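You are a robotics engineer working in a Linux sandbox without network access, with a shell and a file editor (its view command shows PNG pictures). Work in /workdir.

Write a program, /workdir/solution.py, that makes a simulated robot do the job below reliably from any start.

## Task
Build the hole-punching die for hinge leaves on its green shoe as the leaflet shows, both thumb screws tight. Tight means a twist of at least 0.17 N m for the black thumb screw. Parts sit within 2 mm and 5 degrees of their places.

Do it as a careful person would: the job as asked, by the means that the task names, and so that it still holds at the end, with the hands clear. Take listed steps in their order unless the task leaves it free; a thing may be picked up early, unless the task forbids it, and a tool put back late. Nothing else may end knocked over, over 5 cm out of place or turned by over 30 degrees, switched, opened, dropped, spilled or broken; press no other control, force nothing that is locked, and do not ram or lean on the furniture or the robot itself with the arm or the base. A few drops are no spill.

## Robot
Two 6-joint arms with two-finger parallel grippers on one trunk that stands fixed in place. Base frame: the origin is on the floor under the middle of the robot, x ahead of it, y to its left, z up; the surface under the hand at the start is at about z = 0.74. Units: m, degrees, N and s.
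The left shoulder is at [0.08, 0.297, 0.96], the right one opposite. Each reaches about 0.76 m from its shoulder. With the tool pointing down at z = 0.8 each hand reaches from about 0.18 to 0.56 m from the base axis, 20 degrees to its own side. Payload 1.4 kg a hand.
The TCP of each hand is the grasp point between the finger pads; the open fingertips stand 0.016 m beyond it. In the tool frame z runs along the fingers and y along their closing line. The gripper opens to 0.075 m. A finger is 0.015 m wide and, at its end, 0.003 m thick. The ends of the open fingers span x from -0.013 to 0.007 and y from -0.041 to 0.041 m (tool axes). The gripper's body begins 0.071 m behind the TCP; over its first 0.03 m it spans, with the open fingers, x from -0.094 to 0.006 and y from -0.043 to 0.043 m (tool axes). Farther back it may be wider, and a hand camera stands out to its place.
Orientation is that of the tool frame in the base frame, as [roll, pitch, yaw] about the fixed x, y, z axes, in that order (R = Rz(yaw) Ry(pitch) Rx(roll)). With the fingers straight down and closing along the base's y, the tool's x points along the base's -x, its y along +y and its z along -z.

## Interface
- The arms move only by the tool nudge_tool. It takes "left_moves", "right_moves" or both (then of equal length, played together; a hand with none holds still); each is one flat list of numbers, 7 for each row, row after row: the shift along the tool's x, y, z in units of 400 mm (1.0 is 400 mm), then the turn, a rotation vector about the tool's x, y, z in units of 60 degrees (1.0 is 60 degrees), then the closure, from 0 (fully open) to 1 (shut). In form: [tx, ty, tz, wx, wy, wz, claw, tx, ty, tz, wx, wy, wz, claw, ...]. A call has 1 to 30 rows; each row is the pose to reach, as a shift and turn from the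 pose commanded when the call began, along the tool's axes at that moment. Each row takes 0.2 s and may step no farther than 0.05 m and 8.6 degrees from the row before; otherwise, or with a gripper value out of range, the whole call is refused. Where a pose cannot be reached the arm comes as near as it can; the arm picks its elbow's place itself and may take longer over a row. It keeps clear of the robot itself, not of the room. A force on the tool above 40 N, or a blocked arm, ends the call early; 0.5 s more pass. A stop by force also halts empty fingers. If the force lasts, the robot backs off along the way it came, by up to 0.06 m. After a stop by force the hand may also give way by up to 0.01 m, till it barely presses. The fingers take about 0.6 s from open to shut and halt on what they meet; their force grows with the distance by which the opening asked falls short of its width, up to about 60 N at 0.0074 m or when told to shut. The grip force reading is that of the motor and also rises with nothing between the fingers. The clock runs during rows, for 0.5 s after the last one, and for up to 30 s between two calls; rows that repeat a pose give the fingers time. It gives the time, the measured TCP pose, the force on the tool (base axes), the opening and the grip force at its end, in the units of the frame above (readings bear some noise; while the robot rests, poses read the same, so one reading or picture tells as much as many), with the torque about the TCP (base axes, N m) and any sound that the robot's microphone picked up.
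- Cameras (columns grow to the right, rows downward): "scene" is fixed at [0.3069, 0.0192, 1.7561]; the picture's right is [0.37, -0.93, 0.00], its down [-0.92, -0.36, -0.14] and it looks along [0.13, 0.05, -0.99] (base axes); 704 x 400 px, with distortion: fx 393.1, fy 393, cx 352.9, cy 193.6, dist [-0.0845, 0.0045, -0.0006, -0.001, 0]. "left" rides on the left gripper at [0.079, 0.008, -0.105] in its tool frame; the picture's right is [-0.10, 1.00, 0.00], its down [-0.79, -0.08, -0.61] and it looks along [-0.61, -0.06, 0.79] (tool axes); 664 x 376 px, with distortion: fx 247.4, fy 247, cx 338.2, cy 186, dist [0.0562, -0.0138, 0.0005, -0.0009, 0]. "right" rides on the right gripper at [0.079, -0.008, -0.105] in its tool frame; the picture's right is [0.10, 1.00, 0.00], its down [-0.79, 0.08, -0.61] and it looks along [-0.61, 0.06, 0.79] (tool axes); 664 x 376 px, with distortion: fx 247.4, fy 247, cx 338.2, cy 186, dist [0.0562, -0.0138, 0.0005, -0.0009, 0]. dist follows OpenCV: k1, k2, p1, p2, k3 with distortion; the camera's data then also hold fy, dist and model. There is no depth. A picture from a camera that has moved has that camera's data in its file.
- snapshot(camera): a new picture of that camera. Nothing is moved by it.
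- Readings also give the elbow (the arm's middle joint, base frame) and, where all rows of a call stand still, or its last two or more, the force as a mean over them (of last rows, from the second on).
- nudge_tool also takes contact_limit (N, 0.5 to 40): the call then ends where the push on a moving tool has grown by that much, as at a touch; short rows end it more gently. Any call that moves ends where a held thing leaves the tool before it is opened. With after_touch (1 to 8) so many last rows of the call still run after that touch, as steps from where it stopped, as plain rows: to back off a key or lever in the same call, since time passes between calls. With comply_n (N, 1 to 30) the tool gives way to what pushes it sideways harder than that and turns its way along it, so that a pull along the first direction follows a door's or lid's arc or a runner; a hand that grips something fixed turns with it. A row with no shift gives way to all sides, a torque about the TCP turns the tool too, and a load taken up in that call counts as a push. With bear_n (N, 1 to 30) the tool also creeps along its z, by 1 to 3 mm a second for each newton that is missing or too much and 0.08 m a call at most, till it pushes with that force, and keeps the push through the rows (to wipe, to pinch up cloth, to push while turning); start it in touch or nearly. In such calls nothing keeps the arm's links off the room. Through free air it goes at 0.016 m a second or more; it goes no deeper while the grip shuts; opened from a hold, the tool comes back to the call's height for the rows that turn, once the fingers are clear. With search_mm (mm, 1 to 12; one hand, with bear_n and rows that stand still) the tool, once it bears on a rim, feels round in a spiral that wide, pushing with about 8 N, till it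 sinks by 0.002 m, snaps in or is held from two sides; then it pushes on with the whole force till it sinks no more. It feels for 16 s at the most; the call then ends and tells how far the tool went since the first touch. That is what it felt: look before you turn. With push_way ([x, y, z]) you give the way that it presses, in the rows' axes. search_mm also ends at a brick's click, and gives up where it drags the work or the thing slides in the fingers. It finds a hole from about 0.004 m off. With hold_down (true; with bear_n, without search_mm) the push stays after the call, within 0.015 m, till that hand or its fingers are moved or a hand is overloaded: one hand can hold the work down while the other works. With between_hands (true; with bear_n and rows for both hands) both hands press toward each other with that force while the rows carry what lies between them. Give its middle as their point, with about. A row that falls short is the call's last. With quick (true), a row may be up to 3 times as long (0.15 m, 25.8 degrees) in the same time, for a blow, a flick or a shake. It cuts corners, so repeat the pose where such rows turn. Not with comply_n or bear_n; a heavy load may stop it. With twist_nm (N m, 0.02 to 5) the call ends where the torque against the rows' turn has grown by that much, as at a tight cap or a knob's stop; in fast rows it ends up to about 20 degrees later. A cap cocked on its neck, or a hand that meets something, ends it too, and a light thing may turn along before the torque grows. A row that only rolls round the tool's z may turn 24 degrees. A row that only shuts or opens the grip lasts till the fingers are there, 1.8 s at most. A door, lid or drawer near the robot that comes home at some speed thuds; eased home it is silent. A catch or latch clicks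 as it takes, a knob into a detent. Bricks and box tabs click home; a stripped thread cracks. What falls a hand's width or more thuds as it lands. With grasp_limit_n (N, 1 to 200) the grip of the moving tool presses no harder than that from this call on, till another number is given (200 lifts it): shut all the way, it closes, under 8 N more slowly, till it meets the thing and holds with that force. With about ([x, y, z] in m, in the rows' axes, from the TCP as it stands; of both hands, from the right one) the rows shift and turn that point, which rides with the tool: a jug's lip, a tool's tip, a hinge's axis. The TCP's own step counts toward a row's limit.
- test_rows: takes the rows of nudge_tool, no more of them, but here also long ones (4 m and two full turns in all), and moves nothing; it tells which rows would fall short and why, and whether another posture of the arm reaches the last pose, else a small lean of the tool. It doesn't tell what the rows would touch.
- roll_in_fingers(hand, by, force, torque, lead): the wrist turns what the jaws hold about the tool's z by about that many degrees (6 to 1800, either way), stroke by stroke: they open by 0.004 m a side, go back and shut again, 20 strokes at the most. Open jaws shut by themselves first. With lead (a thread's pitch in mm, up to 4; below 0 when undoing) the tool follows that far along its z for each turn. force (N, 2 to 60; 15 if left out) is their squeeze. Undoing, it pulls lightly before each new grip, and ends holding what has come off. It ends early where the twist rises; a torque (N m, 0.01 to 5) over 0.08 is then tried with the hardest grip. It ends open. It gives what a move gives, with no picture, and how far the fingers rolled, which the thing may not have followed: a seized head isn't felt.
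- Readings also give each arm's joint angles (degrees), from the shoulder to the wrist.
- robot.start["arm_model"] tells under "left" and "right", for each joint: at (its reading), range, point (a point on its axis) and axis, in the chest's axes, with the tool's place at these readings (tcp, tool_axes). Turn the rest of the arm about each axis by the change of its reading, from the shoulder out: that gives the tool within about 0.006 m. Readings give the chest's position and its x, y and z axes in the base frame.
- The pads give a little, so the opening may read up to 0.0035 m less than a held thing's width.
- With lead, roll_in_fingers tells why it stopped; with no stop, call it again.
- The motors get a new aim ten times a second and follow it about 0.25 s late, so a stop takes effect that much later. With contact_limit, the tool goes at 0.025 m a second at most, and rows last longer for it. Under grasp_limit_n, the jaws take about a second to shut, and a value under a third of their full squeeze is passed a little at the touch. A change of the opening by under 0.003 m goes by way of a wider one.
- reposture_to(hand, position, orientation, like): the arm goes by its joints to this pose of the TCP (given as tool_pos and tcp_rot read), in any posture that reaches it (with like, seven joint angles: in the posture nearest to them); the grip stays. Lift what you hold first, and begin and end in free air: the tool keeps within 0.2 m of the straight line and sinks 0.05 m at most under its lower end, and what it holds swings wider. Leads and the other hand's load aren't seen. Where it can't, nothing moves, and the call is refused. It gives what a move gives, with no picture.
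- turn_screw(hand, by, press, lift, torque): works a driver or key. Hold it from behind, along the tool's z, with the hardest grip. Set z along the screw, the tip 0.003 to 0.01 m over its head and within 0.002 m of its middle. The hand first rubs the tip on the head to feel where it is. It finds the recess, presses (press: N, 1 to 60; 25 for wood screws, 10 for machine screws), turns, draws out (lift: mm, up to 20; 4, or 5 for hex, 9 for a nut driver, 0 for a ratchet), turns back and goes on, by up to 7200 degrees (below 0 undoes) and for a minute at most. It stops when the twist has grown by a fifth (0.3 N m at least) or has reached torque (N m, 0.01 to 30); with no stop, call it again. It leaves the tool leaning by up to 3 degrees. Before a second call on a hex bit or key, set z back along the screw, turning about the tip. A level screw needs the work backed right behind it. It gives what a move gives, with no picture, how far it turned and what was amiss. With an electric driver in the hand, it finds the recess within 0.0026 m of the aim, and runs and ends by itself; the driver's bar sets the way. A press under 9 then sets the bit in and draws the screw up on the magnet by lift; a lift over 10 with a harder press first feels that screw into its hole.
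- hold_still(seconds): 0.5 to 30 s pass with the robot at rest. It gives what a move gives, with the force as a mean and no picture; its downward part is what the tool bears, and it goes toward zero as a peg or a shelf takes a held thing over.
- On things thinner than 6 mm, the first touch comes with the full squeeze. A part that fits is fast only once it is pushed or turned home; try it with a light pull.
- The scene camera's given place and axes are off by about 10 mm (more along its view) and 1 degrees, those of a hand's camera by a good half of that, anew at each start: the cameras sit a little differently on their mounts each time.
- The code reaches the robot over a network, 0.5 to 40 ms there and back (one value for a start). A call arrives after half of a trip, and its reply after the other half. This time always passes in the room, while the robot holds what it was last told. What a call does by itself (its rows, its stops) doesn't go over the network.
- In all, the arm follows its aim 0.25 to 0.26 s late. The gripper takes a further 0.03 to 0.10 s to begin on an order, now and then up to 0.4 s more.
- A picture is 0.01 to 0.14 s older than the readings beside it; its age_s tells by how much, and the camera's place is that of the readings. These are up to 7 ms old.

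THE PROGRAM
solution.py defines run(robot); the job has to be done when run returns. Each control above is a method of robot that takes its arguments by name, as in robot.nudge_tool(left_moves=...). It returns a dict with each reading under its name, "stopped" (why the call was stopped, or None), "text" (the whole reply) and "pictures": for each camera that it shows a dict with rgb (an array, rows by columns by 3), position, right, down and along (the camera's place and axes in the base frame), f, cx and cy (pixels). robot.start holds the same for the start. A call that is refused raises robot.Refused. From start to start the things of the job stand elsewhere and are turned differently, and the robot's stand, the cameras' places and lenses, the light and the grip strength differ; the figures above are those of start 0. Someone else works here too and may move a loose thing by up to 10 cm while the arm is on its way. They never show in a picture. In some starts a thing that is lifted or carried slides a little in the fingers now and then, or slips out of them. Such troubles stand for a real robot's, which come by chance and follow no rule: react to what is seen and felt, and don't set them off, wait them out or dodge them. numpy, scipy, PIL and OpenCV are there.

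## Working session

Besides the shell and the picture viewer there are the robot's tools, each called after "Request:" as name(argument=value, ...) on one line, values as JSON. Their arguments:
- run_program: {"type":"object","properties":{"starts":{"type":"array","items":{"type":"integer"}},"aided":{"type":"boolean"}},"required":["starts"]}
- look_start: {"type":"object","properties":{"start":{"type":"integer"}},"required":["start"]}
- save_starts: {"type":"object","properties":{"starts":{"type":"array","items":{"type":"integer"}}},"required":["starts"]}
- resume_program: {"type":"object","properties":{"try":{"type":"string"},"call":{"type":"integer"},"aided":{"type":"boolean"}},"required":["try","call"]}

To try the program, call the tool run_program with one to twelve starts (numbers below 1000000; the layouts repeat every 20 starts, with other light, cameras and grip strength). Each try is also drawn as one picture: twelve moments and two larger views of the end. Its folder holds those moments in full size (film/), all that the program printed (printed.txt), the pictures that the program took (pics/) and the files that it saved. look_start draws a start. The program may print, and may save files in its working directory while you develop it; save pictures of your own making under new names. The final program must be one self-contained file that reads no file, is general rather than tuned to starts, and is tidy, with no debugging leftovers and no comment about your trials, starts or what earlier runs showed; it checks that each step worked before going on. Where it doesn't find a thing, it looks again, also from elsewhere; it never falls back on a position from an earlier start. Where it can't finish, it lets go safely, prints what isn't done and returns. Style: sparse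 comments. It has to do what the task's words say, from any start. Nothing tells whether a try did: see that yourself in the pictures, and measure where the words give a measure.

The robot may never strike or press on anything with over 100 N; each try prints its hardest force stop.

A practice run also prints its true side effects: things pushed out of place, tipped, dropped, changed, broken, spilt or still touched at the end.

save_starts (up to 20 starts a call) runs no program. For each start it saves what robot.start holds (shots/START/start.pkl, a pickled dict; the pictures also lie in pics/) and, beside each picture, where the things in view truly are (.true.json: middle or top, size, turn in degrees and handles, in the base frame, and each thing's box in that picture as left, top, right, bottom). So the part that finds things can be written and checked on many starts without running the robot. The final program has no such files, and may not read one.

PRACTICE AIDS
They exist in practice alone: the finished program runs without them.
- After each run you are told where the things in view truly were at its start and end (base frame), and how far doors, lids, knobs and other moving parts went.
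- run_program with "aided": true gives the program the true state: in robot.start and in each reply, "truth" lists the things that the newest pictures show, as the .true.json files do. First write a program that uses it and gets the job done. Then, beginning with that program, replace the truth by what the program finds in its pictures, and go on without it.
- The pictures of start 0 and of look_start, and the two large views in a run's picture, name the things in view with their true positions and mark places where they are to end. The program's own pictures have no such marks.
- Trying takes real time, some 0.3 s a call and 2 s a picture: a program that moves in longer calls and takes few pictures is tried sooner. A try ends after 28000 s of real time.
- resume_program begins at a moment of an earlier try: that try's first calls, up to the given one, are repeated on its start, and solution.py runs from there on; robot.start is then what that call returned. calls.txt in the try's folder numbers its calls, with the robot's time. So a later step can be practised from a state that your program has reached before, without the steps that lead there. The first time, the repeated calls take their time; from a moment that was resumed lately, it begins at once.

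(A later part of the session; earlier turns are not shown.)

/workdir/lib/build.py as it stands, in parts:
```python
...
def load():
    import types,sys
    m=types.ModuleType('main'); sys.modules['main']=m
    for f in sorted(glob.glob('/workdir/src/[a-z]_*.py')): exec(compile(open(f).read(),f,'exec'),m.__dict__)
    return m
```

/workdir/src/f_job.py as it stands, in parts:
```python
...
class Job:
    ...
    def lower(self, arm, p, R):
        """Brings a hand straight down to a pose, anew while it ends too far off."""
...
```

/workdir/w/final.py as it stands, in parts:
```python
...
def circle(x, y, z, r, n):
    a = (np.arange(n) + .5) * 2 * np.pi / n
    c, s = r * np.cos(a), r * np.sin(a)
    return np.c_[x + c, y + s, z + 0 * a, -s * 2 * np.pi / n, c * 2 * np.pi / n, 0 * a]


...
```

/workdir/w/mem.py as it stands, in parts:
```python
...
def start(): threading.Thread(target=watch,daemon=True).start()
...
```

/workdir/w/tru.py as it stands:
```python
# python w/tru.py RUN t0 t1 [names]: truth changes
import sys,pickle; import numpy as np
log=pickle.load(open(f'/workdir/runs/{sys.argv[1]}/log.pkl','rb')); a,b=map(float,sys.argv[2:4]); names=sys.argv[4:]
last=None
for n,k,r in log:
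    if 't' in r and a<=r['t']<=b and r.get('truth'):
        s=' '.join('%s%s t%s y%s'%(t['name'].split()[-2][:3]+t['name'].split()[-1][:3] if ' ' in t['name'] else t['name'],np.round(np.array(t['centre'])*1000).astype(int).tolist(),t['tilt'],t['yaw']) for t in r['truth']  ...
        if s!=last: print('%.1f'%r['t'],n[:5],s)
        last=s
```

```bash
cd /workdir; python w/tr.py 032_start104 1250 1282 x | cut -c1-260; python - <<'E'
import pickle
log=pickle.load(open('/workdir/runs/032_start104/log.pkl','rb'))
for n,k,r in log:
    if 1255<r.get('t',0)<1275 and n=='nudge_tool': print(r['t'],[x for x in r['text'].split('\n') if 'sound' in x.lower() or 'thud' in x], [ (t['centre'],t['tilt']) for t in r.get('truth') or [] if 'screw' in t['name']])
E
cat src/e_plan.py
```

```text
1251.5 nudge_tool l 15 [32. -5. 34.] [0.4484, 0.1115, 0.7496] [174.0, 41.8, -169.9] [0.5, -0.7, -0.1] 0.0382  t: 1251.5
1253.1 nudge_tool l 2 [0. 0. 0.] [0.4486, 0.1113, 0.7498] [174.0, 41.9, -169.9] [0.3, 1.5, 0.3] 0.0236  t: 1253.1
1255.2 nudge_tool l 8 [-37.   5. -37.] [0.4486, 0.1127, 0.8015] [174.1, 42.0, -169.8] [0.3, 1.0, -0.1] 0.0236  t: 1255.2
1257.6 nudge_tool l 4 [ 0.  1. -0.] [0.4485, 0.1125, 0.8015] [174.2, 42.0, -169.8] [0.0, 1.2, -0.1] 0.0236  t: 1257.6
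1265.4 nudge_tool l 30 [133. 235. -87.] [0.2432, 0.3051, 0.8014] [179.6, -36.4, -179.1] [0.7, 0.3, 0.0] 0.0236  t: 1265.4
1266.5 nudge_tool l 3 [-0.  4. -8.] [0.2452, 0.3061, 0.7989] [179.6, -35.8, -179.1] [-1.4, -0.6, -1.0] 0.0236  t: 1266.5
1268.4 nudge_tool l 7 [-24.  -2.  25.] [0.2488, 0.3053, 0.7712] [179.5, -35.0, -179.2] [-1.3, -0.3, 1.0] 0.0236  t: 1268.4
1269.5 nudge_tool l 3 [ 3.  1. -4.] [0.2489, 0.3055, 0.7711] [179.5, -35.0, -179.2] [-1.3, 1.0, -0.3] 0.0236  t: 1269.5
1270.7 nudge_tool l 2 [0. 0. 0.] [0.2489, 0.3055, 0.7711] [179.5, -35.0, -179.2] [-0.7, 0.5, -0.4] 0.0325  t: 1270.7
1272.8 nudge_tool l 8 [ 28.   1. -40.] [0.2511, 0.3059, 0.8227] [179.5, -34.6, -179.3] [-0.3, 0.5, 0.5] 0.0325  t: 1272.8
1277.6 nudge_tool l 20 [ 30. -34. -18.] [0.2362, 0.2721, 0.8537] [174.5, 10.3, -119.2] [0.0, 0.7, 0.6] 0.0325  t: 1277.6
1280.8 nudge_tool l 13 [-61. -76.   3.] [0.3315, 0.2872, 0.8533] [174.1, 12.0, -95.2] [-1.5, 1.0, -0.1] 0.0325  t: 1280.8
1255.2 [] [([0.553, -0.029, 0.837], 0)]
1257.6 [] [([0.553, -0.029, 0.837], 0)]
1265.4 [] [([0.553, -0.029, 0.837], 0)]
1266.5 [] [([0.553, -0.029, 0.837], 0)]
1268.4 [] [([0.553, -0.029, 0.837], 0)]
1269.5 [] [([0.553, -0.029, 0.837], 0)]
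1270.7 ['heard: thud, thud, thud, thud'] [([0.553, -0.029, 0.837], 0)]
1272.8 ['heard: thud'] [([0.553, -0.029, 0.837], 0)]


# ---------------------------------------------------------------- planning

def finger_points():
    """Points on the back of one finger, in its own frame."""
    points = []
    for z in (16, 12, 7, 1, -6, -14, -23, -33, -45, -58, -71):
        back, thick = np.interp(z, (-71, -10.5, 16), (-84, -30, -7)), np.interp(z, (-71, -10.5, 16), (33, 7.8, 2.8))
        points += [(x, thick, z) for x in np.linspace(back, 6, int((6 - back) / 9) + 2)] + [(back, 0, z), (6, 0, z)]
    return np.array(points) * MM


FINGER_POINTS = finger_points()
HAND_POINTS = MM * np.vstack([corners(np.linspace(-94, 8, 8), np.linspace(-45, 45, 7), (-70,)),
                              corners((-94, 8), np.linspace(-48, 48, 7), (-88, -106, -125, -150)),
                              corners((-60, -26), (-48, 48), (-100, -150)), corners((20, 35, 50), (-14, 14), (-103,)),
                              corners((66, 83, 100), (-24, -8, 8, 24), (-95, -126)),
                              corners((-85, -44, 0, 35), (-35, 0, 35), (-175, -215))])
ARM_SPHERES = np.array([(0, 0, 0), (-10, 0, -45), (0, 0, -90), (-70, 0, -90), (85, 0, -115), (0, 0, -166), (-44, 0, -166)]) * MM
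ARM_RADII = np.array([20, 40, 50, 78, 30, 45, 40, 40, 40, 40, 40]) * MM
ARM_GAP = .04
NO_WAY = 1e3


def both_fingers(opening):
    """Points on the fingers at one opening, or at each of several."""
    points = FINGER_POINTS + np.multiply.outer(opening, EYE[1] / 2)[..., None, :]
    return np.concatenate([points, points * [1, -1, 1]], -2)


def placed(points, p, R):
    return points.astype(np.float32) @ R.swapaxes(-1, -2).astype(np.float32) + p[..., None, :].astype(np.float32)


def depth_in(relief, X, margin):
    """How far each set of points must rise to clear the things by this margin."""
    return (relief.height(X, margin) - X[..., 2]).max(-1)


def spheres(side, q, p, R):
    """Centres of spheres that cover hand, wrist and forearm."""
    hand = placed(ARM_SPHERES, p, R)
    out = yawed(-side * q[..., 0])[..., 0]
    upper, last = (np.sin(a * DEG)[..., None] * out + np.cos(a * DEG)[..., None] * UP for a in (q[..., 1], q[..., 1:4].sum(-1)))
    elbow, wrist = np.array([.06, .3 * side, .96]) + .02 * out + .264 * upper, hand[..., -1, :] - .074 * last
    return np.concatenate([hand] + [(wrist + (elbow - wrist) * t)[..., None, :] for t in (0, .25, .5, .75)], -2)


def spheres_along(arm, path):
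    poses = [forward(arm.side, q)[:2] for q in path]
    return spheres(arm.side, np.array(path), np.array([p for p, _ in poses]), np.array([R for _, R in poses]))


def gap_between(many, others):
    """For each pose of one arm, the least gap to any of the poses of the other."""
    radii = np.tile(ARM_RADII, len(others))
    return (norm(many[:, :, None] - others.reshape(-1, 3), axis=-1) - ARM_RADII[:, None] - radii).min((1, 2))


def trunk_room(centres):
    """Roughly how far wrist and camera stay from the trunk."""
    wrist, camera = centres[..., 6, :], centres[..., 4, :]
    return np.minimum(np.hypot(wrist[..., 0] - .12, np.maximum(wrist[..., 2] - .97, 0) * .6) - .125,
                      np.hypot(camera[..., 0] - .09, np.maximum(.88 - camera[..., 2], 0)) - .06)


def posture_cost(arm, p, R, lift, least_room=4):
    """How awkward tool poses are for an arm, which must also rise by lift."""
    q = arm.angles(p, R)
    room = np.minimum(joint_room(q), joint_room(arm.angles(p + lift * UP, R)))
    q = np.nan_to_num(q)
    trunk = trunk_room(spheres(arm.side, q, p, R))
    tilt = lean(-R[..., 2])
    cost = (tilt / 35) ** 2 * (1 + (R[..., 2, 0] > 0)) + (q[..., 5] / 90) ** 2 + (np.maximum(16 - room, 0) / 6) ** 2
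    cost += (np.maximum(58 - q[..., 2], 0) / 14) ** 2
    cost += np.maximum(.015 - trunk, 0) * 100 + np.maximum(-arm.side * p[..., 1], 0) * 5
    return np.where((room > least_room) & (trunk > -.03), cost, NO_WAY)


def pad_cover(points, p, R):
    """For each tool pose, how many of the points lie between the pads."""
    x, _, z = np.moveaxis((points - p[:, None]).astype(np.float32) @ R.astype(np.float32) / MM, -1, 0)
    inset = np.minimum(np.minimum(6 - x, 16 - z), (x + 7 + .87 * (16 - z)) * .75)
    return (np.clip(inset / 2 + .5, 0, 1) * (z > -12)).sum(1)


class Grasps:
    """Ways to hold a part: tool poses in its frame, each of which may be spun about its z."""

    def __init__(self, p, R, cost, spins, given=False):
        self.p, self.R, self.cost, self.spins, self.given = p, R, cost, yawed(spins), given

    @classmethod
    def of_round(cls, shape):
        tilt, depth, tip = (a.ravel() for a in np.meshgrid(np.arange(-135, 136, 7.5), (-6, -4, -2, 0, 2, 5, 8, 12), range(3)))
        R = tool_axes(0, tilt)
        p = np.outer(shape.height - depth * MM, UP) - apply(R, np.array([(-1, 0, 8), (-4.5, 0, 13.5), (3.5, 0, 13.5)])[tip] * MM)
        widest = shape.pieces[(shape.pieces[:, ::2] == shape.radius).all(1)][0]
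        contact = pad_cover(np.outer(np.arange(widest[1], widest[3], .5 * MM), UP), p, R) / 2
        good = contact > 4.2
        return cls(p[good], R[good], (12 / contact[good]) ** 2, np.arange(0, 360, 10))

    @classmethod
    def of_plate(cls, shape):
        """Across the width; askew or rolled ones serve to fetch a plate from the edge of the reach."""
        tilt, rise, roll, askew = (a.ravel() for a in np.meshgrid(np.arange(-45, 53, 7.5), (-1, 2, 4, 6), (-12, -6, 0, 6, 12),
                                                                  (-28, -14, 0, 14, 28)))
        R = turned(1, roll) @ tool_axes(90 + askew, tilt)
        p = (np.outer(rise, UP) - apply(R, np.c_[6.5 * np.sign(tilt) - .5, 0 * tilt, 0 * tilt + 16])) * MM
        contact = np.min([pad_cover(corners((x,), np.arange(-50, 50, 2) * MM, np.arange(1, shape.height / MM, 2) * MM), p, R)
                          for x in (-shape.width / 2, shape.width / 2)], 0) / 4
        good, along = contact > 3, np.array([-45, -30, -18, -8, 0, 8, 18, 30, 45])
        cost = (12 / contact[good]) ** 2 + abs(roll[good]) / 2 + abs(askew[good]) / 3
        p = p[good] + np.outer(along, EYE[1])[:, None] * MM
        return cls(np.vstack(p), np.tile(R[good], (len(along), 1, 1)), np.hstack(cost + (along[:, None] / 9) ** 2), [0, 180])

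    @classmethod
    def in_hand(cls, body):
        return cls((-body.p @ body.R)[None], body.R.T[None], np.zeros(1), np.arange(0, 360, 5 if body.shape.round else 180), True)

    def at(self, p, R):
        """Tool poses for every grasp and spin."""
        turn = (R @ self.spins)[None]
        return p + apply(turn, self.p[:, None]), turn @ self.R[:, None]


class Station:
    """A pose at which a part is taken or left, with the cost of each way of holding it there."""

    def __init__(self, body, p, R, lift, taking, guided=False):
        self.world, self.shape, self.p, self.R = body.world, body.shape, p, R
        self.lift, self.taking, self.guided = lift, taking, guided
        others = self.world.lying(but=body)
        middle = p + R @ body.shape.centre
        self.near = Relief(others, middle, (.13, .17), MM)
        self.far = Relief(others, middle, (.3, .3), 3 * MM)
        for solid in body.shape.solids:
            self.far.add(solid, p, R)
        self.gaps = (7 * MM, 3 * MM) if taking else (4 * MM, 2 * MM)

    def slant(self, R):
        """The angle between the fingers' closing line and the width of a plate."""
        return np.arccos(abs(R[..., 1] @ self.R[:, 0]).clip(.5, 1)) * (not self.shape.round)

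    def crowding(self, p, R):
        """The cost of nearness to other things, and the opening that the fingers should have."""
        X = placed(HAND_POINTS, p, R)
        room = -depth_in(self.far, X, 6 * MM)
        cost = np.where(room > 2 * MM, np.maximum(.015 - room, 0) * 150 + (depth_in(self.far, X, 15 * MM) > 0), NO_WAY)
        width = self.shape.width / np.cos(self.slant(R)) + .022 * np.tan(self.slant(R))
        best, openings = np.full(len(p), NO_WAY), width + 2 * self.gaps[0]
        for gap, extra in zip(self.gaps, (0, 1.5)):
            k = np.flatnonzero((cost < NO_WAY) & (best > extra))
            X = placed(both_fingers(width[k] + 2 * gap), p[k], R[k])
            room = -depth_in(self.near, X, MM)
            own = np.where(room > .4 * MM, extra + np.maximum(2 * MM - room, 0) * 500, NO_WAY)
            own += sum(weight * (depth_in(self.near, X, margin * MM) > 0) for margin, weight in ((2, 2), (4, 1), (8, .4)))
            openings[k] = np.where(own < best[k], width[k] + 2 * gap, openings[k])
            best[k] = np.minimum(best[k], own)
        return cost + best, openings

    def opening(self, p, R):
        return self.crowding(p[None], R[None])[1][0]

    def costs(self, grasps, wanted=True):
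        """Cost by arm, grasp and spin. More is put up with for a grasp that is already made."""
        p, R = grasps.at(self.p + UP * (3 * MM if grasps.given else 0 if self.taking else MM), self.R)
        total = np.full((2, *p.shape[:2]), NO_WAY)
        fit = abs(R[..., 2, 1]) < .3 if self.shape.round else self.slant(R) < (5 if self.guided else 90) * DEG
        usable = fit & np.reshape(wanted, (-1, 1)) & (R[..., 2, 2] < -.35) & (p[..., 2] > TABLE)
        p, R = p[usable], R[usable]
        posture = np.array([posture_cost(arm, p, R, self.lift, 1 if grasps.given else 4) for arm in self.world.arms])
        reached = np.flatnonzero(posture.min(0) < NO_WAY)
        for k in np.array_split(reached, len(reached) // 1000 + 1):
            posture[:, k] += self.crowding(p[k], R[k])[0] + (R[k, 2, 1] / .15) ** 2 * self.shape.round
        total[:, usable] = np.minimum(posture, NO_WAY)
        return total


def outer_points(arm):
    opening = max(arm.state.opening, (1 - arm.claw) * FULL_OPENING)
    points = [HAND_POINTS, both_fingers(opening)]
    if arm.held:
        shape = arm.held.shape
        points.append(np.vstack([shape.points, shape.lines[:, :3]]) @ arm.held.R.T + arm.held.p)
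    return np.vstack(points)


def raised(arm, relief, p, R, gap=.012):
    """The lowest point above p, within reach, at which the hand and its load clear the things by a gap."""
    rise = depth_in(relief, placed(outer_points(arm), p, R), 9 * MM + gap / 2) + gap
    rises = np.linspace(np.clip(rise, 0, .2), 0, 12)
    reached = joint_room(arm.angles(p + np.outer(rises, UP), np.tile(R, (12, 1, 1)))) > 2
    return p + UP * rises[reached.argmax()] * reached.any()


def way_out(arm, relief, p, R):
    """p, or a point beside it if the reach ends there below the tops of things."""
    shifts = .035 * corners((0, -1, 1), (0, -1, 1), (0, .5, 1))
    cost = sum(np.maximum(depth_in(relief, placed(outer_points(arm), p + t * shifts, R), t * 12 * MM) + 4 * MM, 0) for t in (.25, .5, 1))
    cost[1:] += MM + NO_WAY * (joint_room(arm.angles(p + shifts, np.tile(R, (len(shifts), 1, 1)))) < 2)[1:]
    return p + shifts[cost.argmin()]


def between(corners_of_path, step=5.):
    path = []
    for a, b in zip(corners_of_path, corners_of_path[1:]):
        count = int(abs(b - a).max() / step) + 1
        path += [a + (b - a) * (k + 1) / count for k in range(count)]
    return path


def crossing(arm, relief, start, goal, gap):
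    """Joint readings that lead over the things from one raised pose to another; slowly if the gap cannot be kept."""
    points, ways = outer_points(arm), []
    lower = min(start[0][2], goal[0][2])
    for rise, back in [(0, 0)] + [(rise, back) for rise in (.025, .05, .08, .11, .14, .18) for back in (0, .7)]:
        ends = []
        for p, R in (start, goal):
            up = max(lower + rise - p[2], 0)
            ends += [(p, R), (p + up * (UP - back * unit((p - arm.shoulder) * [1, 1, 0])), R)]
        if rise and min(joint_room(arm.angles(*pose)) for pose in ends[1::2]) < 2:
            continue
        turns = [arm.joints_for(*ends[k]).q for k in (0, 1, 3, 2)]
        samples = between(turns, 1.5)
        p, R = (np.array(x) for x in zip(*(arm.tool(State(q, arm.state.lag, 0, arm.weight()))[:2] for q in samples)))
        X, trunk = placed(points, p, R), trunk_room(spheres(arm.side, np.array(samples), p, R))
        near, close = depth_in(relief, X, 6 * MM + gap / 2) + gap - 3 * MM, depth_in(relief, X, 12 * MM) + 12 * MM
        cost = np.maximum([near, 20 * close, (min(trunk[0], trunk[-1], 0) - trunk) / 10], 0).sum()
        if close.max() < 11 * MM:
            speed = np.interp(near.max(), (2 * MM, 12 * MM), (6.5, 2.5))
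            ways.append((cost, between(turns[:2]) + turns[1:2] + between(turns[1:3], speed) + between(turns[2:])))
            if cost == 0:
                break
    if not ways:
        raise Trouble('there is no free way')
    return min(ways, key=lambda way: way[0])[1]


def in_sight(world, eye, targets, hands):
    """The share of the target points that nothing hides."""
    seen = np.ones(len(targets), bool)
    solids = [(solid, *b.pose()[:2]) for b in world.bodies for solid in b.shape.solids]
    for solid, p, R in solids + hands:
        seen &= ~solid.hides((eye - p) @ R, (targets - p) @ R, -.3 * MM)
    return seen.mean()


def vantages(arm, relief, target, best_elevation, best_distance):
    """Tool poses from which the arm's camera sees a point past its fingers, with their costs."""
    heading, elevation, distance, aside, above = (a.ravel() for a in np.meshgrid(
        np.arange(-120, 121, 15), (25, 35, 45, 55, 70), (.15, .19, .24, .3, .36), (-35, 0, 35), (14, 27)))
    R = tool_axes(heading + aside, 52.4 + above - elevation)
    eyes = target - distance[:, None] * (yawed(heading) @ turned(1, elevation))[..., 0]
    p = eyes - R @ arm.mount[0]
    cost = posture_cost(arm, p, R, 0) * .3 + abs(distance - best_distance) * 20 + abs(aside) / 100
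    cost += ((elevation - best_elevation) / 25) ** 2
    C = apply((R @ arm.mount[1]).swapaxes(1, 2), target - eyes)
    k = np.flatnonzero((cost < 100) & (abs(C[:, 1] / C[:, 2]) < .6))
    k = k[depth_in(relief, placed(outer_points(arm), p[k], R[k]), 24 * MM) < -.02]
    centres = spheres(arm.side, arm.angles(p[k], R[k]), p[k], R[k])
    free = trunk_room(centres) > .01
    return p[k][free], R[k][free], eyes[k][free], cost[k][free], centres[free]
```

```bash
cd /workdir; ls shots | head -30; ls shots/4 shots/4/pics; python - <<'E'
import pickle,cv2,numpy as np
ims=[]
for k in (4,5,0,11):
    s=pickle.load(open(f'shots/{k}/start.pkl','rb')); p=s['pictures']['scene']; im=cv2.resize(p['rgb'],None,fx=1.2,fy=1.2)
    R=np.array([p['right'],p['down'],p['along']]); K=np.array([[p['f'],0,p['cx']],[0,p.get('fy',p['f']),p['cy']],[0,0,1]])
    def pr(X): return cv2.projectPoints((np.array(X,float)-p['position'])@R.T,np.zeros(3),np.zeros(3),K,np.array(p['dist'],float))[0].reshape(-1,2)*1.2
    for x in (.1,.2,.3):
        u=pr([[x,y,.74] for y in np.arange(-.6,.61,.1)]).astype(int)
        for a in u: cv2.circle(im,tuple(map(int,a)),2,(255,0,0),-1)
        cv2.putText(im,str(x),tuple(map(int,u[1])),0,.5,(255,255,0))
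    cv2.putText(im,str(k),(5,20),0,.7,(255,255,0)); ims.append(im)
cv2.imwrite('w/a.png',np.vstack([np.hstack(ims[:2]),np.hstack(ims[2:])])[...,::-1])
E
```

```text
0
1
10
11
12
13
14
15
16
17
18
19
2
3
4
5
6
7
8
9
shots/4:
pics
start.pkl

shots/4/pics:
000_left.json
000_left.png
000_left.true.json
000_right.json
000_right.png
000_right.true.json
000_scene.json
000_scene.png
000_scene.true.json
```

View /workdir/w/a.png

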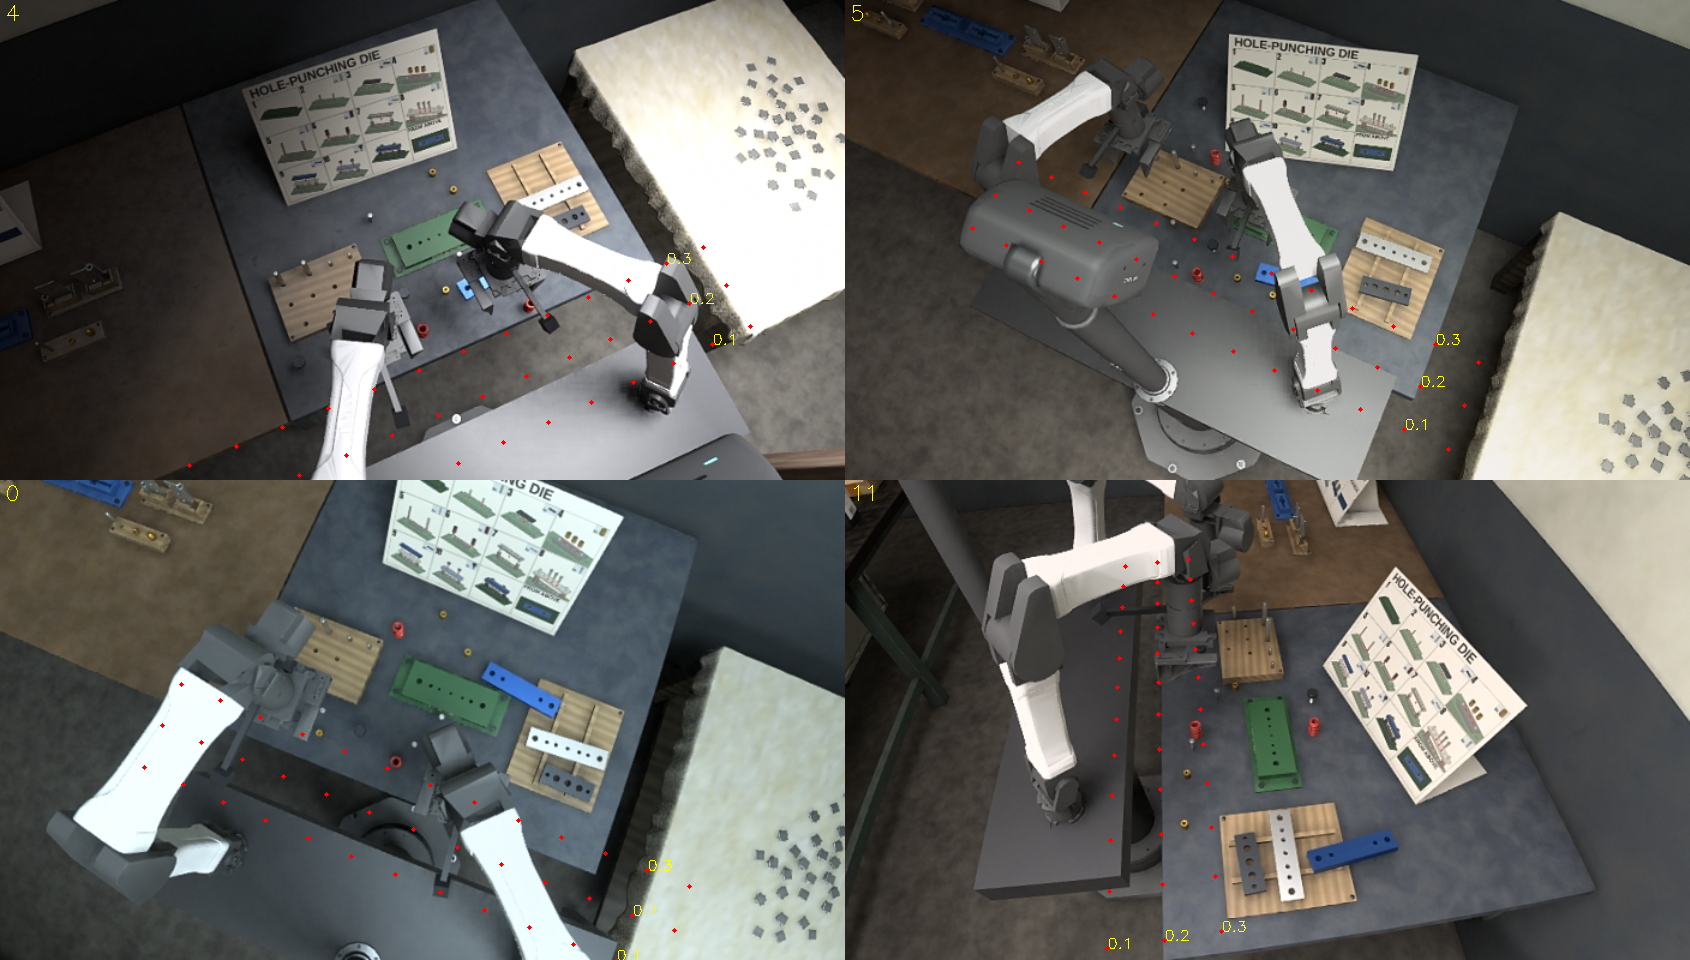

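```bash
cd /workdir; grep -c "STOPPED" runs/032*/out.txt | tr '\n' ' '; echo; python w/tru.py 032_start119 400 520 dowel "die plate" | cut -c1-130 | head -32;  awk '$1>=400 && $1<=470' runs/032_start119/out.txt | grep -E "landed|seen" | cut -c1-130; echo; awk '$1>=960 && $1<=1160' runs/032_start117/out.txt | grep -E "landed|seen|TRO|PUT|push" | cut -c1-130
```

```text
runs/032_start100/out.txt:0 runs/032_start101/out.txt:0 runs/032_start102/out.txt:0 runs/032_start104/out.txt:0 runs/032_start105/out.txt:0 runs/032_start107/out.txt:0 runs/032_start108/out.txt:0 runs/032_start110/out.txt:0 runs/032_start111/out.txt:0 runs/032_start113/out.txt:0 runs/032_start117/out.txt:0 runs/032_start119/out.txt:0 
401.1 nudge dowel[455, 29, 763] t0 y-130.0 dowel[455, 121, 763] t0 y-111.0 diepla[452, 77, 812] t0 y-90.0
404.6 nudge dowel[455, 29, 763] t0 y-130.0 dowel[455, 121, 763] t0 y-111.0 diepla[457, 73, 787] t1 y-90.0
406.2 nudge dowel[455, 29, 763] t0 y-130.0 dowel[455, 121, 763] t0 y-111.0 diepla[457, 73, 786] t1 y-91.0
409.9 nudge dowel[455, 29, 763] t1 y-130.0 dowel[455, 121, 763] t1 y-111.0 diepla[457, 73, 786] t1 y-90.0
414.1 nudge dowel[455, 29, 763] t0 y-130.0 dowel[455, 121, 763] t0 y-111.0 diepla[457, 74, 787] t1 y-90.0
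415.7 nudge dowel[455, 29, 763] t1 y-130.0 dowel[455, 121, 763] t0 y-111.0 diepla[457, 73, 786] t1 y-90.0
419.4 nudge dowel[455, 29, 763] t2 y-130.0 dowel[455, 121, 763] t3 y-110.0 diepla[453, 73, 785] t0 y-90.0
423.6 nudge dowel[455, 29, 763] t0 y-130.0 diepla[458, 74, 787] t1 y-90.0
426.8 nudge dowel[455, 29, 763] t1 y-130.0 diepla[455, 73, 786] t0 y-90.0
428.3 nudge dowel[455, 29, 763] t2 y-131.0 diepla[455, 73, 786] t0 y-90.0
432.1 nudge dowel[455, 29, 763] t2 y-131.0 diepla[454, 73, 786] t0 y-90.0
436.2 nudge dowel[455, 29, 763] t1 y-131.0 dowel[455, 121, 763] t0 y-111.0 diepla[457, 74, 786] t0 y-90.0
437.8 nudge dowel[455, 29, 763] t2 y-131.0 dowel[455, 121, 763] t1 y-111.0 diepla[457, 74, 786] t1 y-90.0
441.5 nudge dowel[455, 29, 763] t3 y-130.0 dowel[455, 121, 763] t2 y-111.0 diepla[453, 76, 786] t0 y-90.0
442.7 nudge dowel[455, 29, 763] t2 y-130.0 dowel[455, 121, 763] t2 y-111.0 diepla[453, 76, 786] t0 y-90.0
445.7 nudge dowel[455, 29, 763] t0 y-130.0 diepla[457, 72, 786] t1 y-90.0
447.3 nudge dowel[455, 29, 763] t1 y-130.0 diepla[457, 73, 786] t1 y-90.0
451.0 nudge dowel[455, 29, 763] t2 y-130.0 diepla[453, 73, 785] t0 y-90.0
455.2 nudge dowel[455, 29, 763] t0 y-130.0 dowel[455, 121, 763] t0 y-110.0 diepla[457, 73, 786] t1 y-90.0
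456.7 nudge dowel[455, 29, 763] t1 y-130.0 dowel[455, 121, 763] t0 y-110.0 diepla[457, 73, 786] t1 y-90.0
460.5 nudge dowel[455, 29, 763] t1 y-130.0 dowel[455, 121, 763] t2 y-110.0 diepla[454, 74, 786] t0 y-90.0
461.6 nudge dowel[455, 29, 763] t0 y-130.0 dowel[455, 121, 763] t2 y-110.0 diepla[454, 74, 786] t0 y-90.0
464.7 nudge dowel[455, 29, 763] t1 y-130.0 dowel[455, 121, 763] t0 y-111.0 diepla[456, 74, 786] t1 y-90.0
469.9 nudge dowel[455, 29, 763] t3 y-130.0 dowel[455, 121, 763] t2 y-110.0 diepla[454, 73, 786] t1 y-90.0
474.1 nudge dowel[455, 29, 763] t0 y-130.0 dowel[455, 121, 763] t0 y-110.0 diepla[457, 74, 787] t1 y-90.0
475.7 nudge dowel[455, 29, 763] t2 y-130.0 dowel[455, 121, 763] t2 y-110.0 diepla[456, 74, 785] t1 y-90.0
479.4 nudge dowel[455, 29, 763] t2 y-129.0 dowel[455, 121, 763] t3 y-111.0 diepla[454, 74, 784] t1 y-90.0
483.6 nudge dowel[455, 29, 763] t1 y-129.0 diepla[457, 73, 786] t1 y-90.0
485.2 nudge dowel[455, 29, 763] t1 y-129.0 diepla[457, 74, 786] t1 y-90.0
488.9 nudge dowel[455, 29, 763] t1 y-128.0 diepla[454, 74, 785] t1 y-90.0
493.1 nudge dowel[455, 29, 763] t0 y-128.0 diepla[456, 73, 786] t1 y-90.0
494.6 nudge dowel[455, 29, 763] t1 y-128.0 diepla[456, 74, 785] t1 y-90.0
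 405    landed [ 0.2  0.5 -0.2] 0.36 aim [ 0.0  0.0  0.0] trim [ 0.0  0.0  0.0]
 411    seen [ 1.7 -1.5 -0.6] -0.03 cocked 0.14
 414    landed [ 0.6  0.2  0.1] -0.49 aim [ 0.0  0.0  0.0] trim [-0.1 -0.2  0.1]
 421    seen [-1.5 -1.7 -0.2] 0.44 cocked 0.33
 424    landed [ 1.9  0.5 -0.1] -0.52 aim [ 0.0  0.0  0.0] trim [-0.3 -0.3  0.1]
 427    landed [-0.9 -0.4  0.3] 0.88 aim [ 0.0  0.0  0.0] trim [-1.1 -0.5  0.1]
 433    seen [-0.8 -1.5 -0.0] 0.12 cocked 0.40
 436    landed [ 0.5  0.1 -0.0] 0.49 aim [ 0.0  0.0  0.0] trim [-0.7 -0.3  0.0]
 443    seen [-1.6  1.3 -0.1] 0.05 cocked 0.06
 446    landed [ 0.4 -0.7  0.2] 0.54 aim [ 0.0  0.0  0.0] trim [-0.9 -0.3  0.1]
 452    seen [-1.3 -1.7 -0.3] 0.38 cocked 0.33
 455    landed [ 0.8 -0.2 -0.2] 0.35 aim [ 0.0  0.0  0.0] trim [-1.1 -0.0  0.0]
 462    seen [-0.4 -0.7 -0.3] 0.26 cocked 0.00
 465    landed [ 0.2  1.0 -0.1] 0.35 aim [ 0.1  0.3  0.0] trim [-1.4  0.1  0.1]

 971    landed [ 0.6  0.7  0.0] 1.34 aim [ 0.0  0.0  0.0] trim [-1.8 -0.4  0.0]
 974    seen [ 1.8  2.9  0.0] -0.05 cocked 0.00
 977    landed [ 0.1 -0.2  0.0] 1.92 aim [-0.0 -0.0  0.0] trim [-2.0 -0.7  0.0]
 981    pushed [ 1.1  0.9  7.1] [ 4.2 -1.2 16.7]
 982    seen [ 0.7  0.9  0.0] 7.08 cocked 0.00
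 985    landed [ 0.4  0.3  0.0] 0.98 aim [-0.2 -0.3 -0.0] trim [-2.0 -0.6  0.0]
 988    seen [ 2.2  3.0  0.0] -0.17 cocked 0.00
 991    landed [ 0.1 -0.1  0.0] 3.52 aim [-0.2 -0.3 -0.0] trim [-2.3 -0.9  0.0]
 996    pushed [ 1.2  0.3  9.2] [ 2.5 -1.4 15.9]
 997    seen [ 1.2  1.3  0.0] 5.08 cocked 0.00
1000    landed [-0.5 -0.0  0.0] 4.00 aim [-0.2 -0.3 -0.0] trim [-2.4 -0.9  0.0]
1004    pushed [-0.8 -0.8  7.5] [ 3.1 -0.4 16.5]
1006    seen [ 0.0  1.6  0.0] 7.09 cocked 0.00
1009    landed [-0.2  0.2  0.0] 3.43 aim [-0.2 -0.3 -0.0] trim [-2.3 -1.0  0.0]
1013    pushed [ 0.4 -0.7  7.3] [ 2.0 -0.5 16.1]
1014    seen [ 1.1  1.6  0.0] 7.02 cocked 0.00
1018    landed [-0.4  0.0  0.0] 5.40 aim [-0.2 -0.3 -0.0] trim [-2.2 -1.2  0.0]
1022    pushed [-0.4 -0.6  7.3] [ 2.9 -0.6 15.9]
1023    seen [ 0.2  1.2  0.0] 7.29 cocked 0.00
1026    landed [-0.0 -1.1  0.0] 3.68 aim [-0.2 -0.3  0.0] trim [-2.1 -1.3  0.0]
1031    pushed [-0.4 -0.5  6.2] [ 0.8 -0.2 15.7]
1032    seen [ 1.0  1.1  0.0] 6.41 cocked 0.00
1035    landed [ 0.3 -0.0  0.0] 2.64 aim [-0.2 -0.3  0.0] trim [-2.2 -1.0  0.0]
1040    pushed [-0.2 -0.7  6.1] [ 3.5 -0.4 16.2]
1041    seen [ 0.1  1.2  0.0] 8.52 cocked 0.00
1044    landed [-0.8 -0.3  0.0] 5.37 aim [-0.2 -0.4 -0.0] trim [-2.4 -1.2  0.0]
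1048    pushed [-0.6  0.4  5.2] [ 1.0 -0.6 14.4]
1049    seen [-0.4  1.6  0.0] 9.33 cocked 0.00
1052    landed [-0.1 -0.6  0.0] 0.77 aim [-0.2 -0.4 -0.0] trim [-2.2 -1.2  0.0]
1055    seen [ 3.3  1.6  0.0] -1.29 cocked 0.00
1058    landed [ 0.1 -0.1  0.0] 3.02 aim [-0.2 -0.4 -0.0] trim [-2.2 -1.2  0.0]
1063    pushed [-1.1 -0.6  6.8] [  3.1   0.2  16.6]
1064    seen [ 0.6  1.7  0.0] 7.71 cocked 0.00
1067    landed [-2.0 -0.5  0.0] 7.09 aim [-0.2 -0.4 -0.0] trim [-2.3 -1.3  0.0]
1071    pushed [-1.2  1.0  6.4] [-4.3  0.4 14.5]
1072    seen [ 0.8  0.6  0.0] 5.85 cocked 0.00
1076    landed [-0.2 -1.8  0.0] 2.73 aim [-0.2 -0.4 -0.0] trim [-1.6 -1.3  0.0]
1080    pushed [-1.3 -0.7  6.0] [ 2.8 -0.2 16.0]
1081    seen [-0.1  1.6  0.0] 8.28 cocked 0.00
1084    landed [ 0.8 -0.2  0.0] 1.41 aim [-0.2 -0.4 -0.0] trim [-1.6 -0.8  0.0]
1087    seen [ 1.1  0.3  0.0] 1.38 cocked 0.00
1090    landed [ 0.1 -1.0  0.0] 2.32 aim [-0.5 -0.5  0.0] trim [-2.0 -0.9  0.0]
1093    seen [ 0.0 -0.2  0.0] 2.44 cocked 0.00
1094 TROUBLE  the screw does not go in
1094  PUT cost 11.37 True foot [-21.8   1.2  38.1] axis [-37.3   1.9] sd [0.6 0.2 0.5]
1103    landed [ 0.7  0.3  0.0] 0.99 aim [ 0.0  0.0  0.0] trim [-2.2 -0.7  0.0]
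1106    seen [ 1.3  0.2  0.0] 0.30 cocked 0.00
1109    landed [-0.2  0.9  0.0] 2.38 aim [-0.2  0.1 -0.0] trim [-2.5 -0.8  0.0]
1113    pushed [-0.9  0.5  7.4] [ 1.9 -1.0 16.2]
1114    seen [-0.6  1.4  0.0] 7.65 cocked 0.00
1118    landed [-0.4  0.4  0.0] 1.67 aim [-0.2 -0.1 -0.0] trim [-2.5 -1.1  0.0]
1122    pushed [-1.8  1.2  6.6] [-1.6  0.3 13.7]
1123    seen [-1.3  2.0  0.0] 8.62 cocked 0.00
1126    landed [-0.0 -0.9  0.0] 2.29 aim [-0.2 -0.1 -0.0] trim [-2.5 -1.3  0.0]
1129    seen [ 1.0  0.7  0.0] 2.27 cocked 0.00
1132    landed [ 0.1  0.1  0.0] 2.87 aim [-0.2 -0.2 -0.0] trim [-2.6 -1.0  0.0]
1137    pushed [-1.4  0.4  5.3] [ 2.8 -0.1 16.7]
1138    seen [-1.2  1.5  0.0] 10.10 cocked 0.00
1141    landed [-1.3 -0.3  0.0] 5.59 aim [-0.2 -0.2 -0.0] trim [-2.7 -1.2  0.0]
1145    pushed [-1.6  0.6  4.5] [ 1.9 -0.1 16.3]
1146    seen [-1.1  1.5  0.0] 11.08 cocked 0.00
```

```bash
cd /workdir; python w/tru.py 032_start117 980 1135 screw "top plate" | cut -c1-150 | head -60; for r in 102 110; do grep -n -A28 SABOTAGE runs/032_start$r/out.txt | cut -c1-140 | grep -v lower; done
```

```text
981.0 nudge toppla[504, 75, 825] t0 y91.0 thuscr[505, 30, 845] t2 y110.0 thuscr[503, 120, 837] t0 y-115.0
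982.1 nudge toppla[504, 75, 825] t0 y91.0 thuscr[505, 30, 846] t2 y110.0 thuscr[503, 120, 837] t0 y-115.0
985.3 nudge toppla[504, 75, 825] t0 y91.0 thuscr[507, 31, 853] t1 y110.0 thuscr[503, 120, 837] t0 y-115.0
986.9 nudge toppla[504, 75, 825] t0 y91.0 thuscr[507, 31, 852] t1 y110.0 thuscr[503, 120, 837] t0 y-115.0
988.0 nudge toppla[504, 75, 825] t0 y91.0 thuscr[507, 31, 853] t1 y110.0 thuscr[503, 120, 837] t0 y-115.0
991.0 nudge toppla[504, 75, 825] t0 y91.0 thuscr[506, 30, 850] t2 y109.0 thuscr[503, 120, 837] t0 y-115.0
992.5 nudge toppla[504, 75, 825] t0 y91.0 thuscr[505, 30, 845] t1 y109.0 thuscr[503, 120, 837] t0 y-115.0
994.0 nudge toppla[504, 75, 825] t0 y91.0 thuscr[506, 30, 847] t3 y110.0 thuscr[503, 120, 837] t0 y-115.0
996.6 nudge toppla[504, 75, 825] t0 y91.0 thuscr[506, 30, 848] t3 y110.0 thuscr[503, 120, 837] t0 y-115.0
999.9 nudge toppla[504, 75, 825] t0 y91.0 thuscr[505, 30, 849] t2 y109.0 thuscr[503, 120, 837] t0 y-115.0
1001.4 nudge toppla[504, 75, 825] t0 y91.0 thuscr[505, 30, 846] t2 y109.0 thuscr[503, 120, 837] t0 y-115.0
1008.7 nudge toppla[504, 75, 825] t0 y91.0 thuscr[506, 31, 850] t2 y109.0 thuscr[503, 120, 837] t0 y-115.0
1010.3 nudge toppla[504, 75, 825] t0 y91.0 thuscr[506, 30, 845] t2 y110.0 thuscr[503, 120, 837] t0 y-115.0
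1011.8 nudge toppla[504, 75, 825] t0 y91.0 thuscr[506, 30, 846] t2 y110.0 thuscr[503, 120, 837] t0 y-115.0
1017.6 nudge toppla[504, 75, 825] t0 y91.0 thuscr[505, 30, 848] t2 y109.0 thuscr[503, 120, 837] t0 y-115.0
1019.1 nudge toppla[504, 75, 825] t0 y91.0 thuscr[505, 30, 845] t1 y109.0 thuscr[503, 120, 837] t0 y-115.0
1020.7 nudge toppla[504, 75, 825] t0 y91.0 thuscr[505, 30, 846] t2 y109.0 thuscr[503, 120, 837] t0 y-115.0
1022.2 nudge toppla[504, 75, 825] t0 y91.0 thuscr[505, 30, 845] t2 y109.0 thuscr[503, 120, 837] t0 y-115.0
1023.3 nudge toppla[504, 75, 825] t0 y91.0 thuscr[505, 30, 846] t2 y109.0 thuscr[503, 120, 837] t0 y-115.0
1026.5 nudge toppla[504, 75, 825] t0 y91.0 thuscr[505, 29, 849] t2 y109.0 thuscr[503, 120, 837] t0 y-115.0
1028.0 nudge toppla[504, 75, 825] t0 y91.0 thuscr[505, 30, 844] t1 y109.0 thuscr[503, 120, 837] t0 y-115.0
1032.0 nudge toppla[504, 75, 825] t0 y91.0 thuscr[506, 30, 846] t1 y109.0 thuscr[503, 120, 837] t0 y-115.0
1035.2 nudge toppla[504, 75, 825] t0 y91.0 thuscr[506, 30, 850] t1 y109.0 thuscr[503, 120, 837] t0 y-115.0
1036.7 nudge toppla[504, 75, 825] t0 y91.0 thuscr[505, 30, 844] t1 y109.0 thuscr[503, 120, 837] t0 y-114.0
1043.8 nudge toppla[504, 75, 825] t0 y91.0 thuscr[505, 30, 848] t1 y109.0 thuscr[503, 120, 837] t0 y-114.0
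1045.3 nudge toppla[504, 75, 825] t0 y91.0 thuscr[504, 30, 843] t0 y109.0 thuscr[503, 120, 837] t0 y-114.0
1046.7 nudge toppla[504, 75, 825] t0 y91.0 thuscr[504, 30, 844] t1 y109.0 thuscr[503, 120, 837] t0 y-114.0
1052.5 nudge toppla[504, 75, 825] t0 y91.0 thuscr[506, 31, 852] t2 y109.0 thuscr[503, 120, 837] t0 y-114.0
1054.0 nudge toppla[504, 75, 825] t0 y91.0 thuscr[506, 30, 852] t2 y109.0 thuscr[503, 120, 837] t0 y-114.0
1055.2 nudge toppla[504, 75, 825] t0 y91.0 thuscr[507, 30, 854] t2 y109.0 thuscr[503, 120, 837] t0 y-114.0
1058.2 nudge toppla[504, 75, 825] t0 y91.0 thuscr[505, 31, 850] t2 y109.0 thuscr[503, 120, 837] t0 y-114.0
1059.7 nudge toppla[504, 75, 825] t0 y91.0 thuscr[504, 30, 845] t2 y109.0 thuscr[503, 120, 837] t0 y-114.0
1062.7 nudge toppla[504, 75, 825] t0 y91.0 thuscr[505, 30, 845] t2 y109.0 thuscr[503, 120, 837] t0 y-114.0
1067.0 nudge toppla[504, 75, 825] t0 y91.0 thuscr[503, 29, 846] t2 y109.0 thuscr[503, 120, 837] t0 y-114.0
1068.6 nudge toppla[504, 75, 825] t0 y91.0 thuscr[503, 30, 844] t1 y109.0 thuscr[503, 120, 837] t0 y-114.0
1069.9 nudge toppla[504, 75, 825] t0 y91.0 thuscr[503, 30, 846] t2 y109.0 thuscr[503, 120, 837] t0 y-114.0
1071.4 nudge toppla[504, 75, 825] t0 y91.0 thuscr[503, 30, 845] t2 y109.0 thuscr[503, 120, 837] t0 y-114.0
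1072.5 nudge toppla[504, 75, 825] t0 y91.0 thuscr[505, 29, 848] t2 y109.0 thuscr[503, 120, 837] t0 y-114.0
1075.8 nudge toppla[504, 75, 825] t0 y91.0 thuscr[505, 29, 851] t2 y109.0 thuscr[503, 120, 837] t0 y-114.0
1077.3 nudge toppla[504, 75, 825] t0 y91.0 thuscr[504, 30, 845] t1 y109.0 thuscr[503, 120, 837] t0 y-114.0
1078.6 nudge toppla[504, 75, 825] t0 y91.0 thuscr[505, 30, 845] t2 y109.0 thuscr[503, 120, 837] t0 y-114.0
1084.5 nudge toppla[504, 75, 825] t0 y91.0 thuscr[506, 29, 852] t2 y109.0 thuscr[503, 120, 837] t0 y-114.0
1086.0 nudge toppla[504, 75, 825] t0 y91.0 thuscr[506, 29, 852] t3 y109.0 thuscr[503, 120, 837] t0 y-114.0
1090.1 nudge toppla[504, 75, 825] t0 y91.0 thuscr[505, 29, 852] t3 y109.0 thuscr[503, 120, 837] t0 y-114.0
1094.4 nudge toppla[504, 75, 825] t0 y91.0 thuscr[505, 29, 863] t2 y109.0 thuscr[503, 120, 837] t0 y-114.0
1097.4 nudge toppla[504, 75, 825] t0 y91.0 thuscr[505, 30, 870] t2 y112.0 thuscr[503, 120, 837] t0 y-114.0
1103.2 nudge toppla[504, 75, 825] t0 y91.0 thuscr[506, 30, 852] t3 y113.0 thuscr[503, 120, 837] t0 y-114.0
1108.9 nudge toppla[504, 75, 825] t0 y91.0 thuscr[505, 30, 850] t2 y113.0 thuscr[503, 120, 837] t0 y-114.0
1110.4 nudge toppla[504, 75, 825] t0 y91.0 thuscr[503, 30, 844] t1 y112.0 thuscr[503, 120, 837] t0 y-114.0
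1111.7 nudge toppla[504, 75, 825] t0 y91.0 thuscr[504, 30, 845] t2 y113.0 thuscr[503, 120, 837] t0 y-114.0
1114.4 nudge toppla[504, 75, 825] t0 y91.0 thuscr[504, 30, 846] t2 y113.0 thuscr[503, 120, 837] t0 y-114.0
1117.6 nudge toppla[504, 75, 825] t0 y91.0 thuscr[505, 31, 852] t3 y113.0 thuscr[503, 120, 837] t0 y-114.0
1119.1 nudge toppla[504, 75, 825] t0 y91.0 thuscr[503, 30, 845] t2 y113.0 thuscr[503, 120, 837] t0 y-114.0
1120.6 nudge toppla[504, 75, 825] t0 y91.0 thuscr[503, 30, 846] t2 y113.0 thuscr[503, 120, 837] t0 y-114.0
1122.2 nudge toppla[504, 75, 825] t0 y91.0 thuscr[503, 30, 845] t2 y113.0 thuscr[503, 120, 837] t0 y-114.0
1123.3 nudge toppla[504, 75, 825] t0 y91.0 thuscr[503, 30, 846] t2 y113.0 thuscr[503, 120, 837] t0 y-114.0
1126.5 nudge toppla[504, 75, 825] t0 y91.0 thuscr[506, 30, 852] t3 y113.0 thuscr[503, 120, 837] t0 y-114.0
1132.3 nudge toppla[504, 75, 825] t0 y91.0 thuscr[505, 30, 852] t3 y113.0 thuscr[503, 120, 837] t0 y-114.0
1133.9 nudge toppla[504, 75, 825] t0 y91.0 thuscr[503, 30, 845] t2 y113.0 thuscr[503, 120, 837] t0 y-114.0
281:SABOTAGE
282- 580 TAKE pillar [0.497 0.056 0.745] lean 0.5 arm 0 cost 1.23 0.20 tilt 15.42
283- 591    look [0.49] pillar [0.498 0.054 0.745] lean 0.5
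285- 595    look [0.56] pillar [0.498 0.054 0.745] lean 0.4
286- 596    grip 10.80
287- 641 GUIDE pillar [ 0.499 -0.088  0.745] lean 0.3 0.52 drawn 0.36 [ 0.499 -0.088  0.761]
288- 676 GUIDE pillar [0.497 0.056 0.745] lean 0.5 0.52 drawn 0.36 [ 0.498  0.057  0.761]
289- 676 TAKE punch [0.37  0.11  0.741] lean 0.8 arm 0 cost 4.65 0.39 tilt 21.78
290- 681    look [0.64] punch [0.37  0.109 0.741] lean 0.8
292- 684    look [0.68] punch [0.37  0.109 0.741] lean 0.7
293- 686    grip 10.40
294- 688    look [0.66] foot [16.3  0.1 47. ] axis [20.4  0.1] sd [0.5 0.2 0.8]
295- 688  PUT cost 0.87 True foot [16.3  0.1 47. ] axis [20.4  0.1] sd [0.5 0.2 0.8]
296- 699    look [0.63 0.83] foot [17.9  0.2 44.9] axis [21.1  0.2] sd [0.3 0.2 0.3]
297- 702    landed [-0.9  0.6  0.0] 5.77 aim [ 0.0  0.0  0.0] trim [ 0.4 -1.4  0.0]
298- 704    pressed [-0.8 -0.2  0.0] 17.31 [ 0.9 -0.4  1.7]
299- 707    pushed [ 0.2 -0.9  2.6] [ 3.8 -1.6  8.0]
300- 708    look [0.64 0.69] foot [16.8  0.2 45.3] axis [19.5  0.1] sd [0.7 0.2 0.4]
301- 708    seen [ 0.9 -0.5  0.0] 30.35 cocked 0.00
302- 711    look [0.40 0.71] punch [ 0.498 -0.015  0.785] lean 0.6
303- 711    left at [ 0.2  0.7  0.1] 0.55
304-[checkpoint punch at 0 mm: call 450 t=710.7 cpu=32]
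305- 711 TAKE punch [0.289 0.199 0.741] lean 0.8 arm 0 cost 4.66 0.40 tilt 21.99
306- 717    look [0.54] punch [0.289 0.199 0.741] lean 0.6
308- 720    look [0.54] punch [0.289 0.199 0.741] lean 0.6
309- 722    grip 10.60
327:SABOTAGE
328- 699 TAKE pillar [0.505 0.005 0.745] lean 0.6 arm 0 cost 1.68 0.43 tilt 23.01
329- 709    look [0.43] pillar [0.505 0.005 0.745] lean 0.6
331- 713    look [0.34] pillar [0.505 0.005 0.745] lean 0.7
332- 714    grip 10.70
333- 751 GUIDE pillar [0.505 0.005 0.745] lean 1.3 0.48 drawn 0.24 [ 0.506  0.004  0.761]
334- 785 GUIDE pillar [ 0.508 -0.139  0.745] lean 0.5 0.53 drawn 0.38 [ 0.508 -0.140  0.763]
335- 785 TAKE punch [0.366 0.029 0.741] lean 0.5 arm 1 cost 4.17 0.34 tilt 15.38
336- 791    look [0.73] punch [0.367 0.03  0.741] lean 0.5
339- 797    look [0.65] punch [0.366 0.03  0.741] lean 0.6
340- 799    grip 10.60
341- 802    look [0.67] foot [13.   0.2 48.3] axis [14.2  0.2] sd [0.7 0.2 0.8]
342- 802  PUT cost 0.46 True foot [13.   0.2 48.3] axis [14.2  0.2] sd [0.7 0.2 0.8]
343- 813    look [0.75 0.58] foot [13.   0.2 47.7] axis [13.7  0.2] sd [0.3 0.2 0.3]
344- 816    landed [ 0.9  1.0 -0.0] 2.36 aim [ 0.0  0.0  0.0] trim [ 0.4  0.1  0.1]
345- 818    pressed [ 0.0 -0.4 -0.0] 20.21 [-2.2 -1.6  0.7]
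346- 821    pushed [ 1.4 -0.1  2.1] [ 3.4  1.4  7.4]
347- 822    look [0.94 -1.00] foot [12.4  0.2 47.9] axis [12.9  0.2] sd [0.8 0.2 0.5]
348- 822    seen [ 0.4  0.4 -0.0] 31.14 cocked 0.00
349- 825    look [0.76 0.49] punch [ 0.508 -0.066  0.785] lean 0.5
350- 825    left at [ 1.6  1.1  0.1] 0.50
351-[checkpoint punch at 0 mm: call 522 t=825.2 cpu=38]
352- 825 TAKE punch [0.595 0.123 0.74 ] lean 0.2 arm 0 cost 5.36 0.74 tilt 30.19
353- 836    look [0.59] punch [0.595 0.123 0.74 ] lean 0.2
355- 840    look [0.33] punch [0.595 0.123 0.74 ] lean 0.2
```

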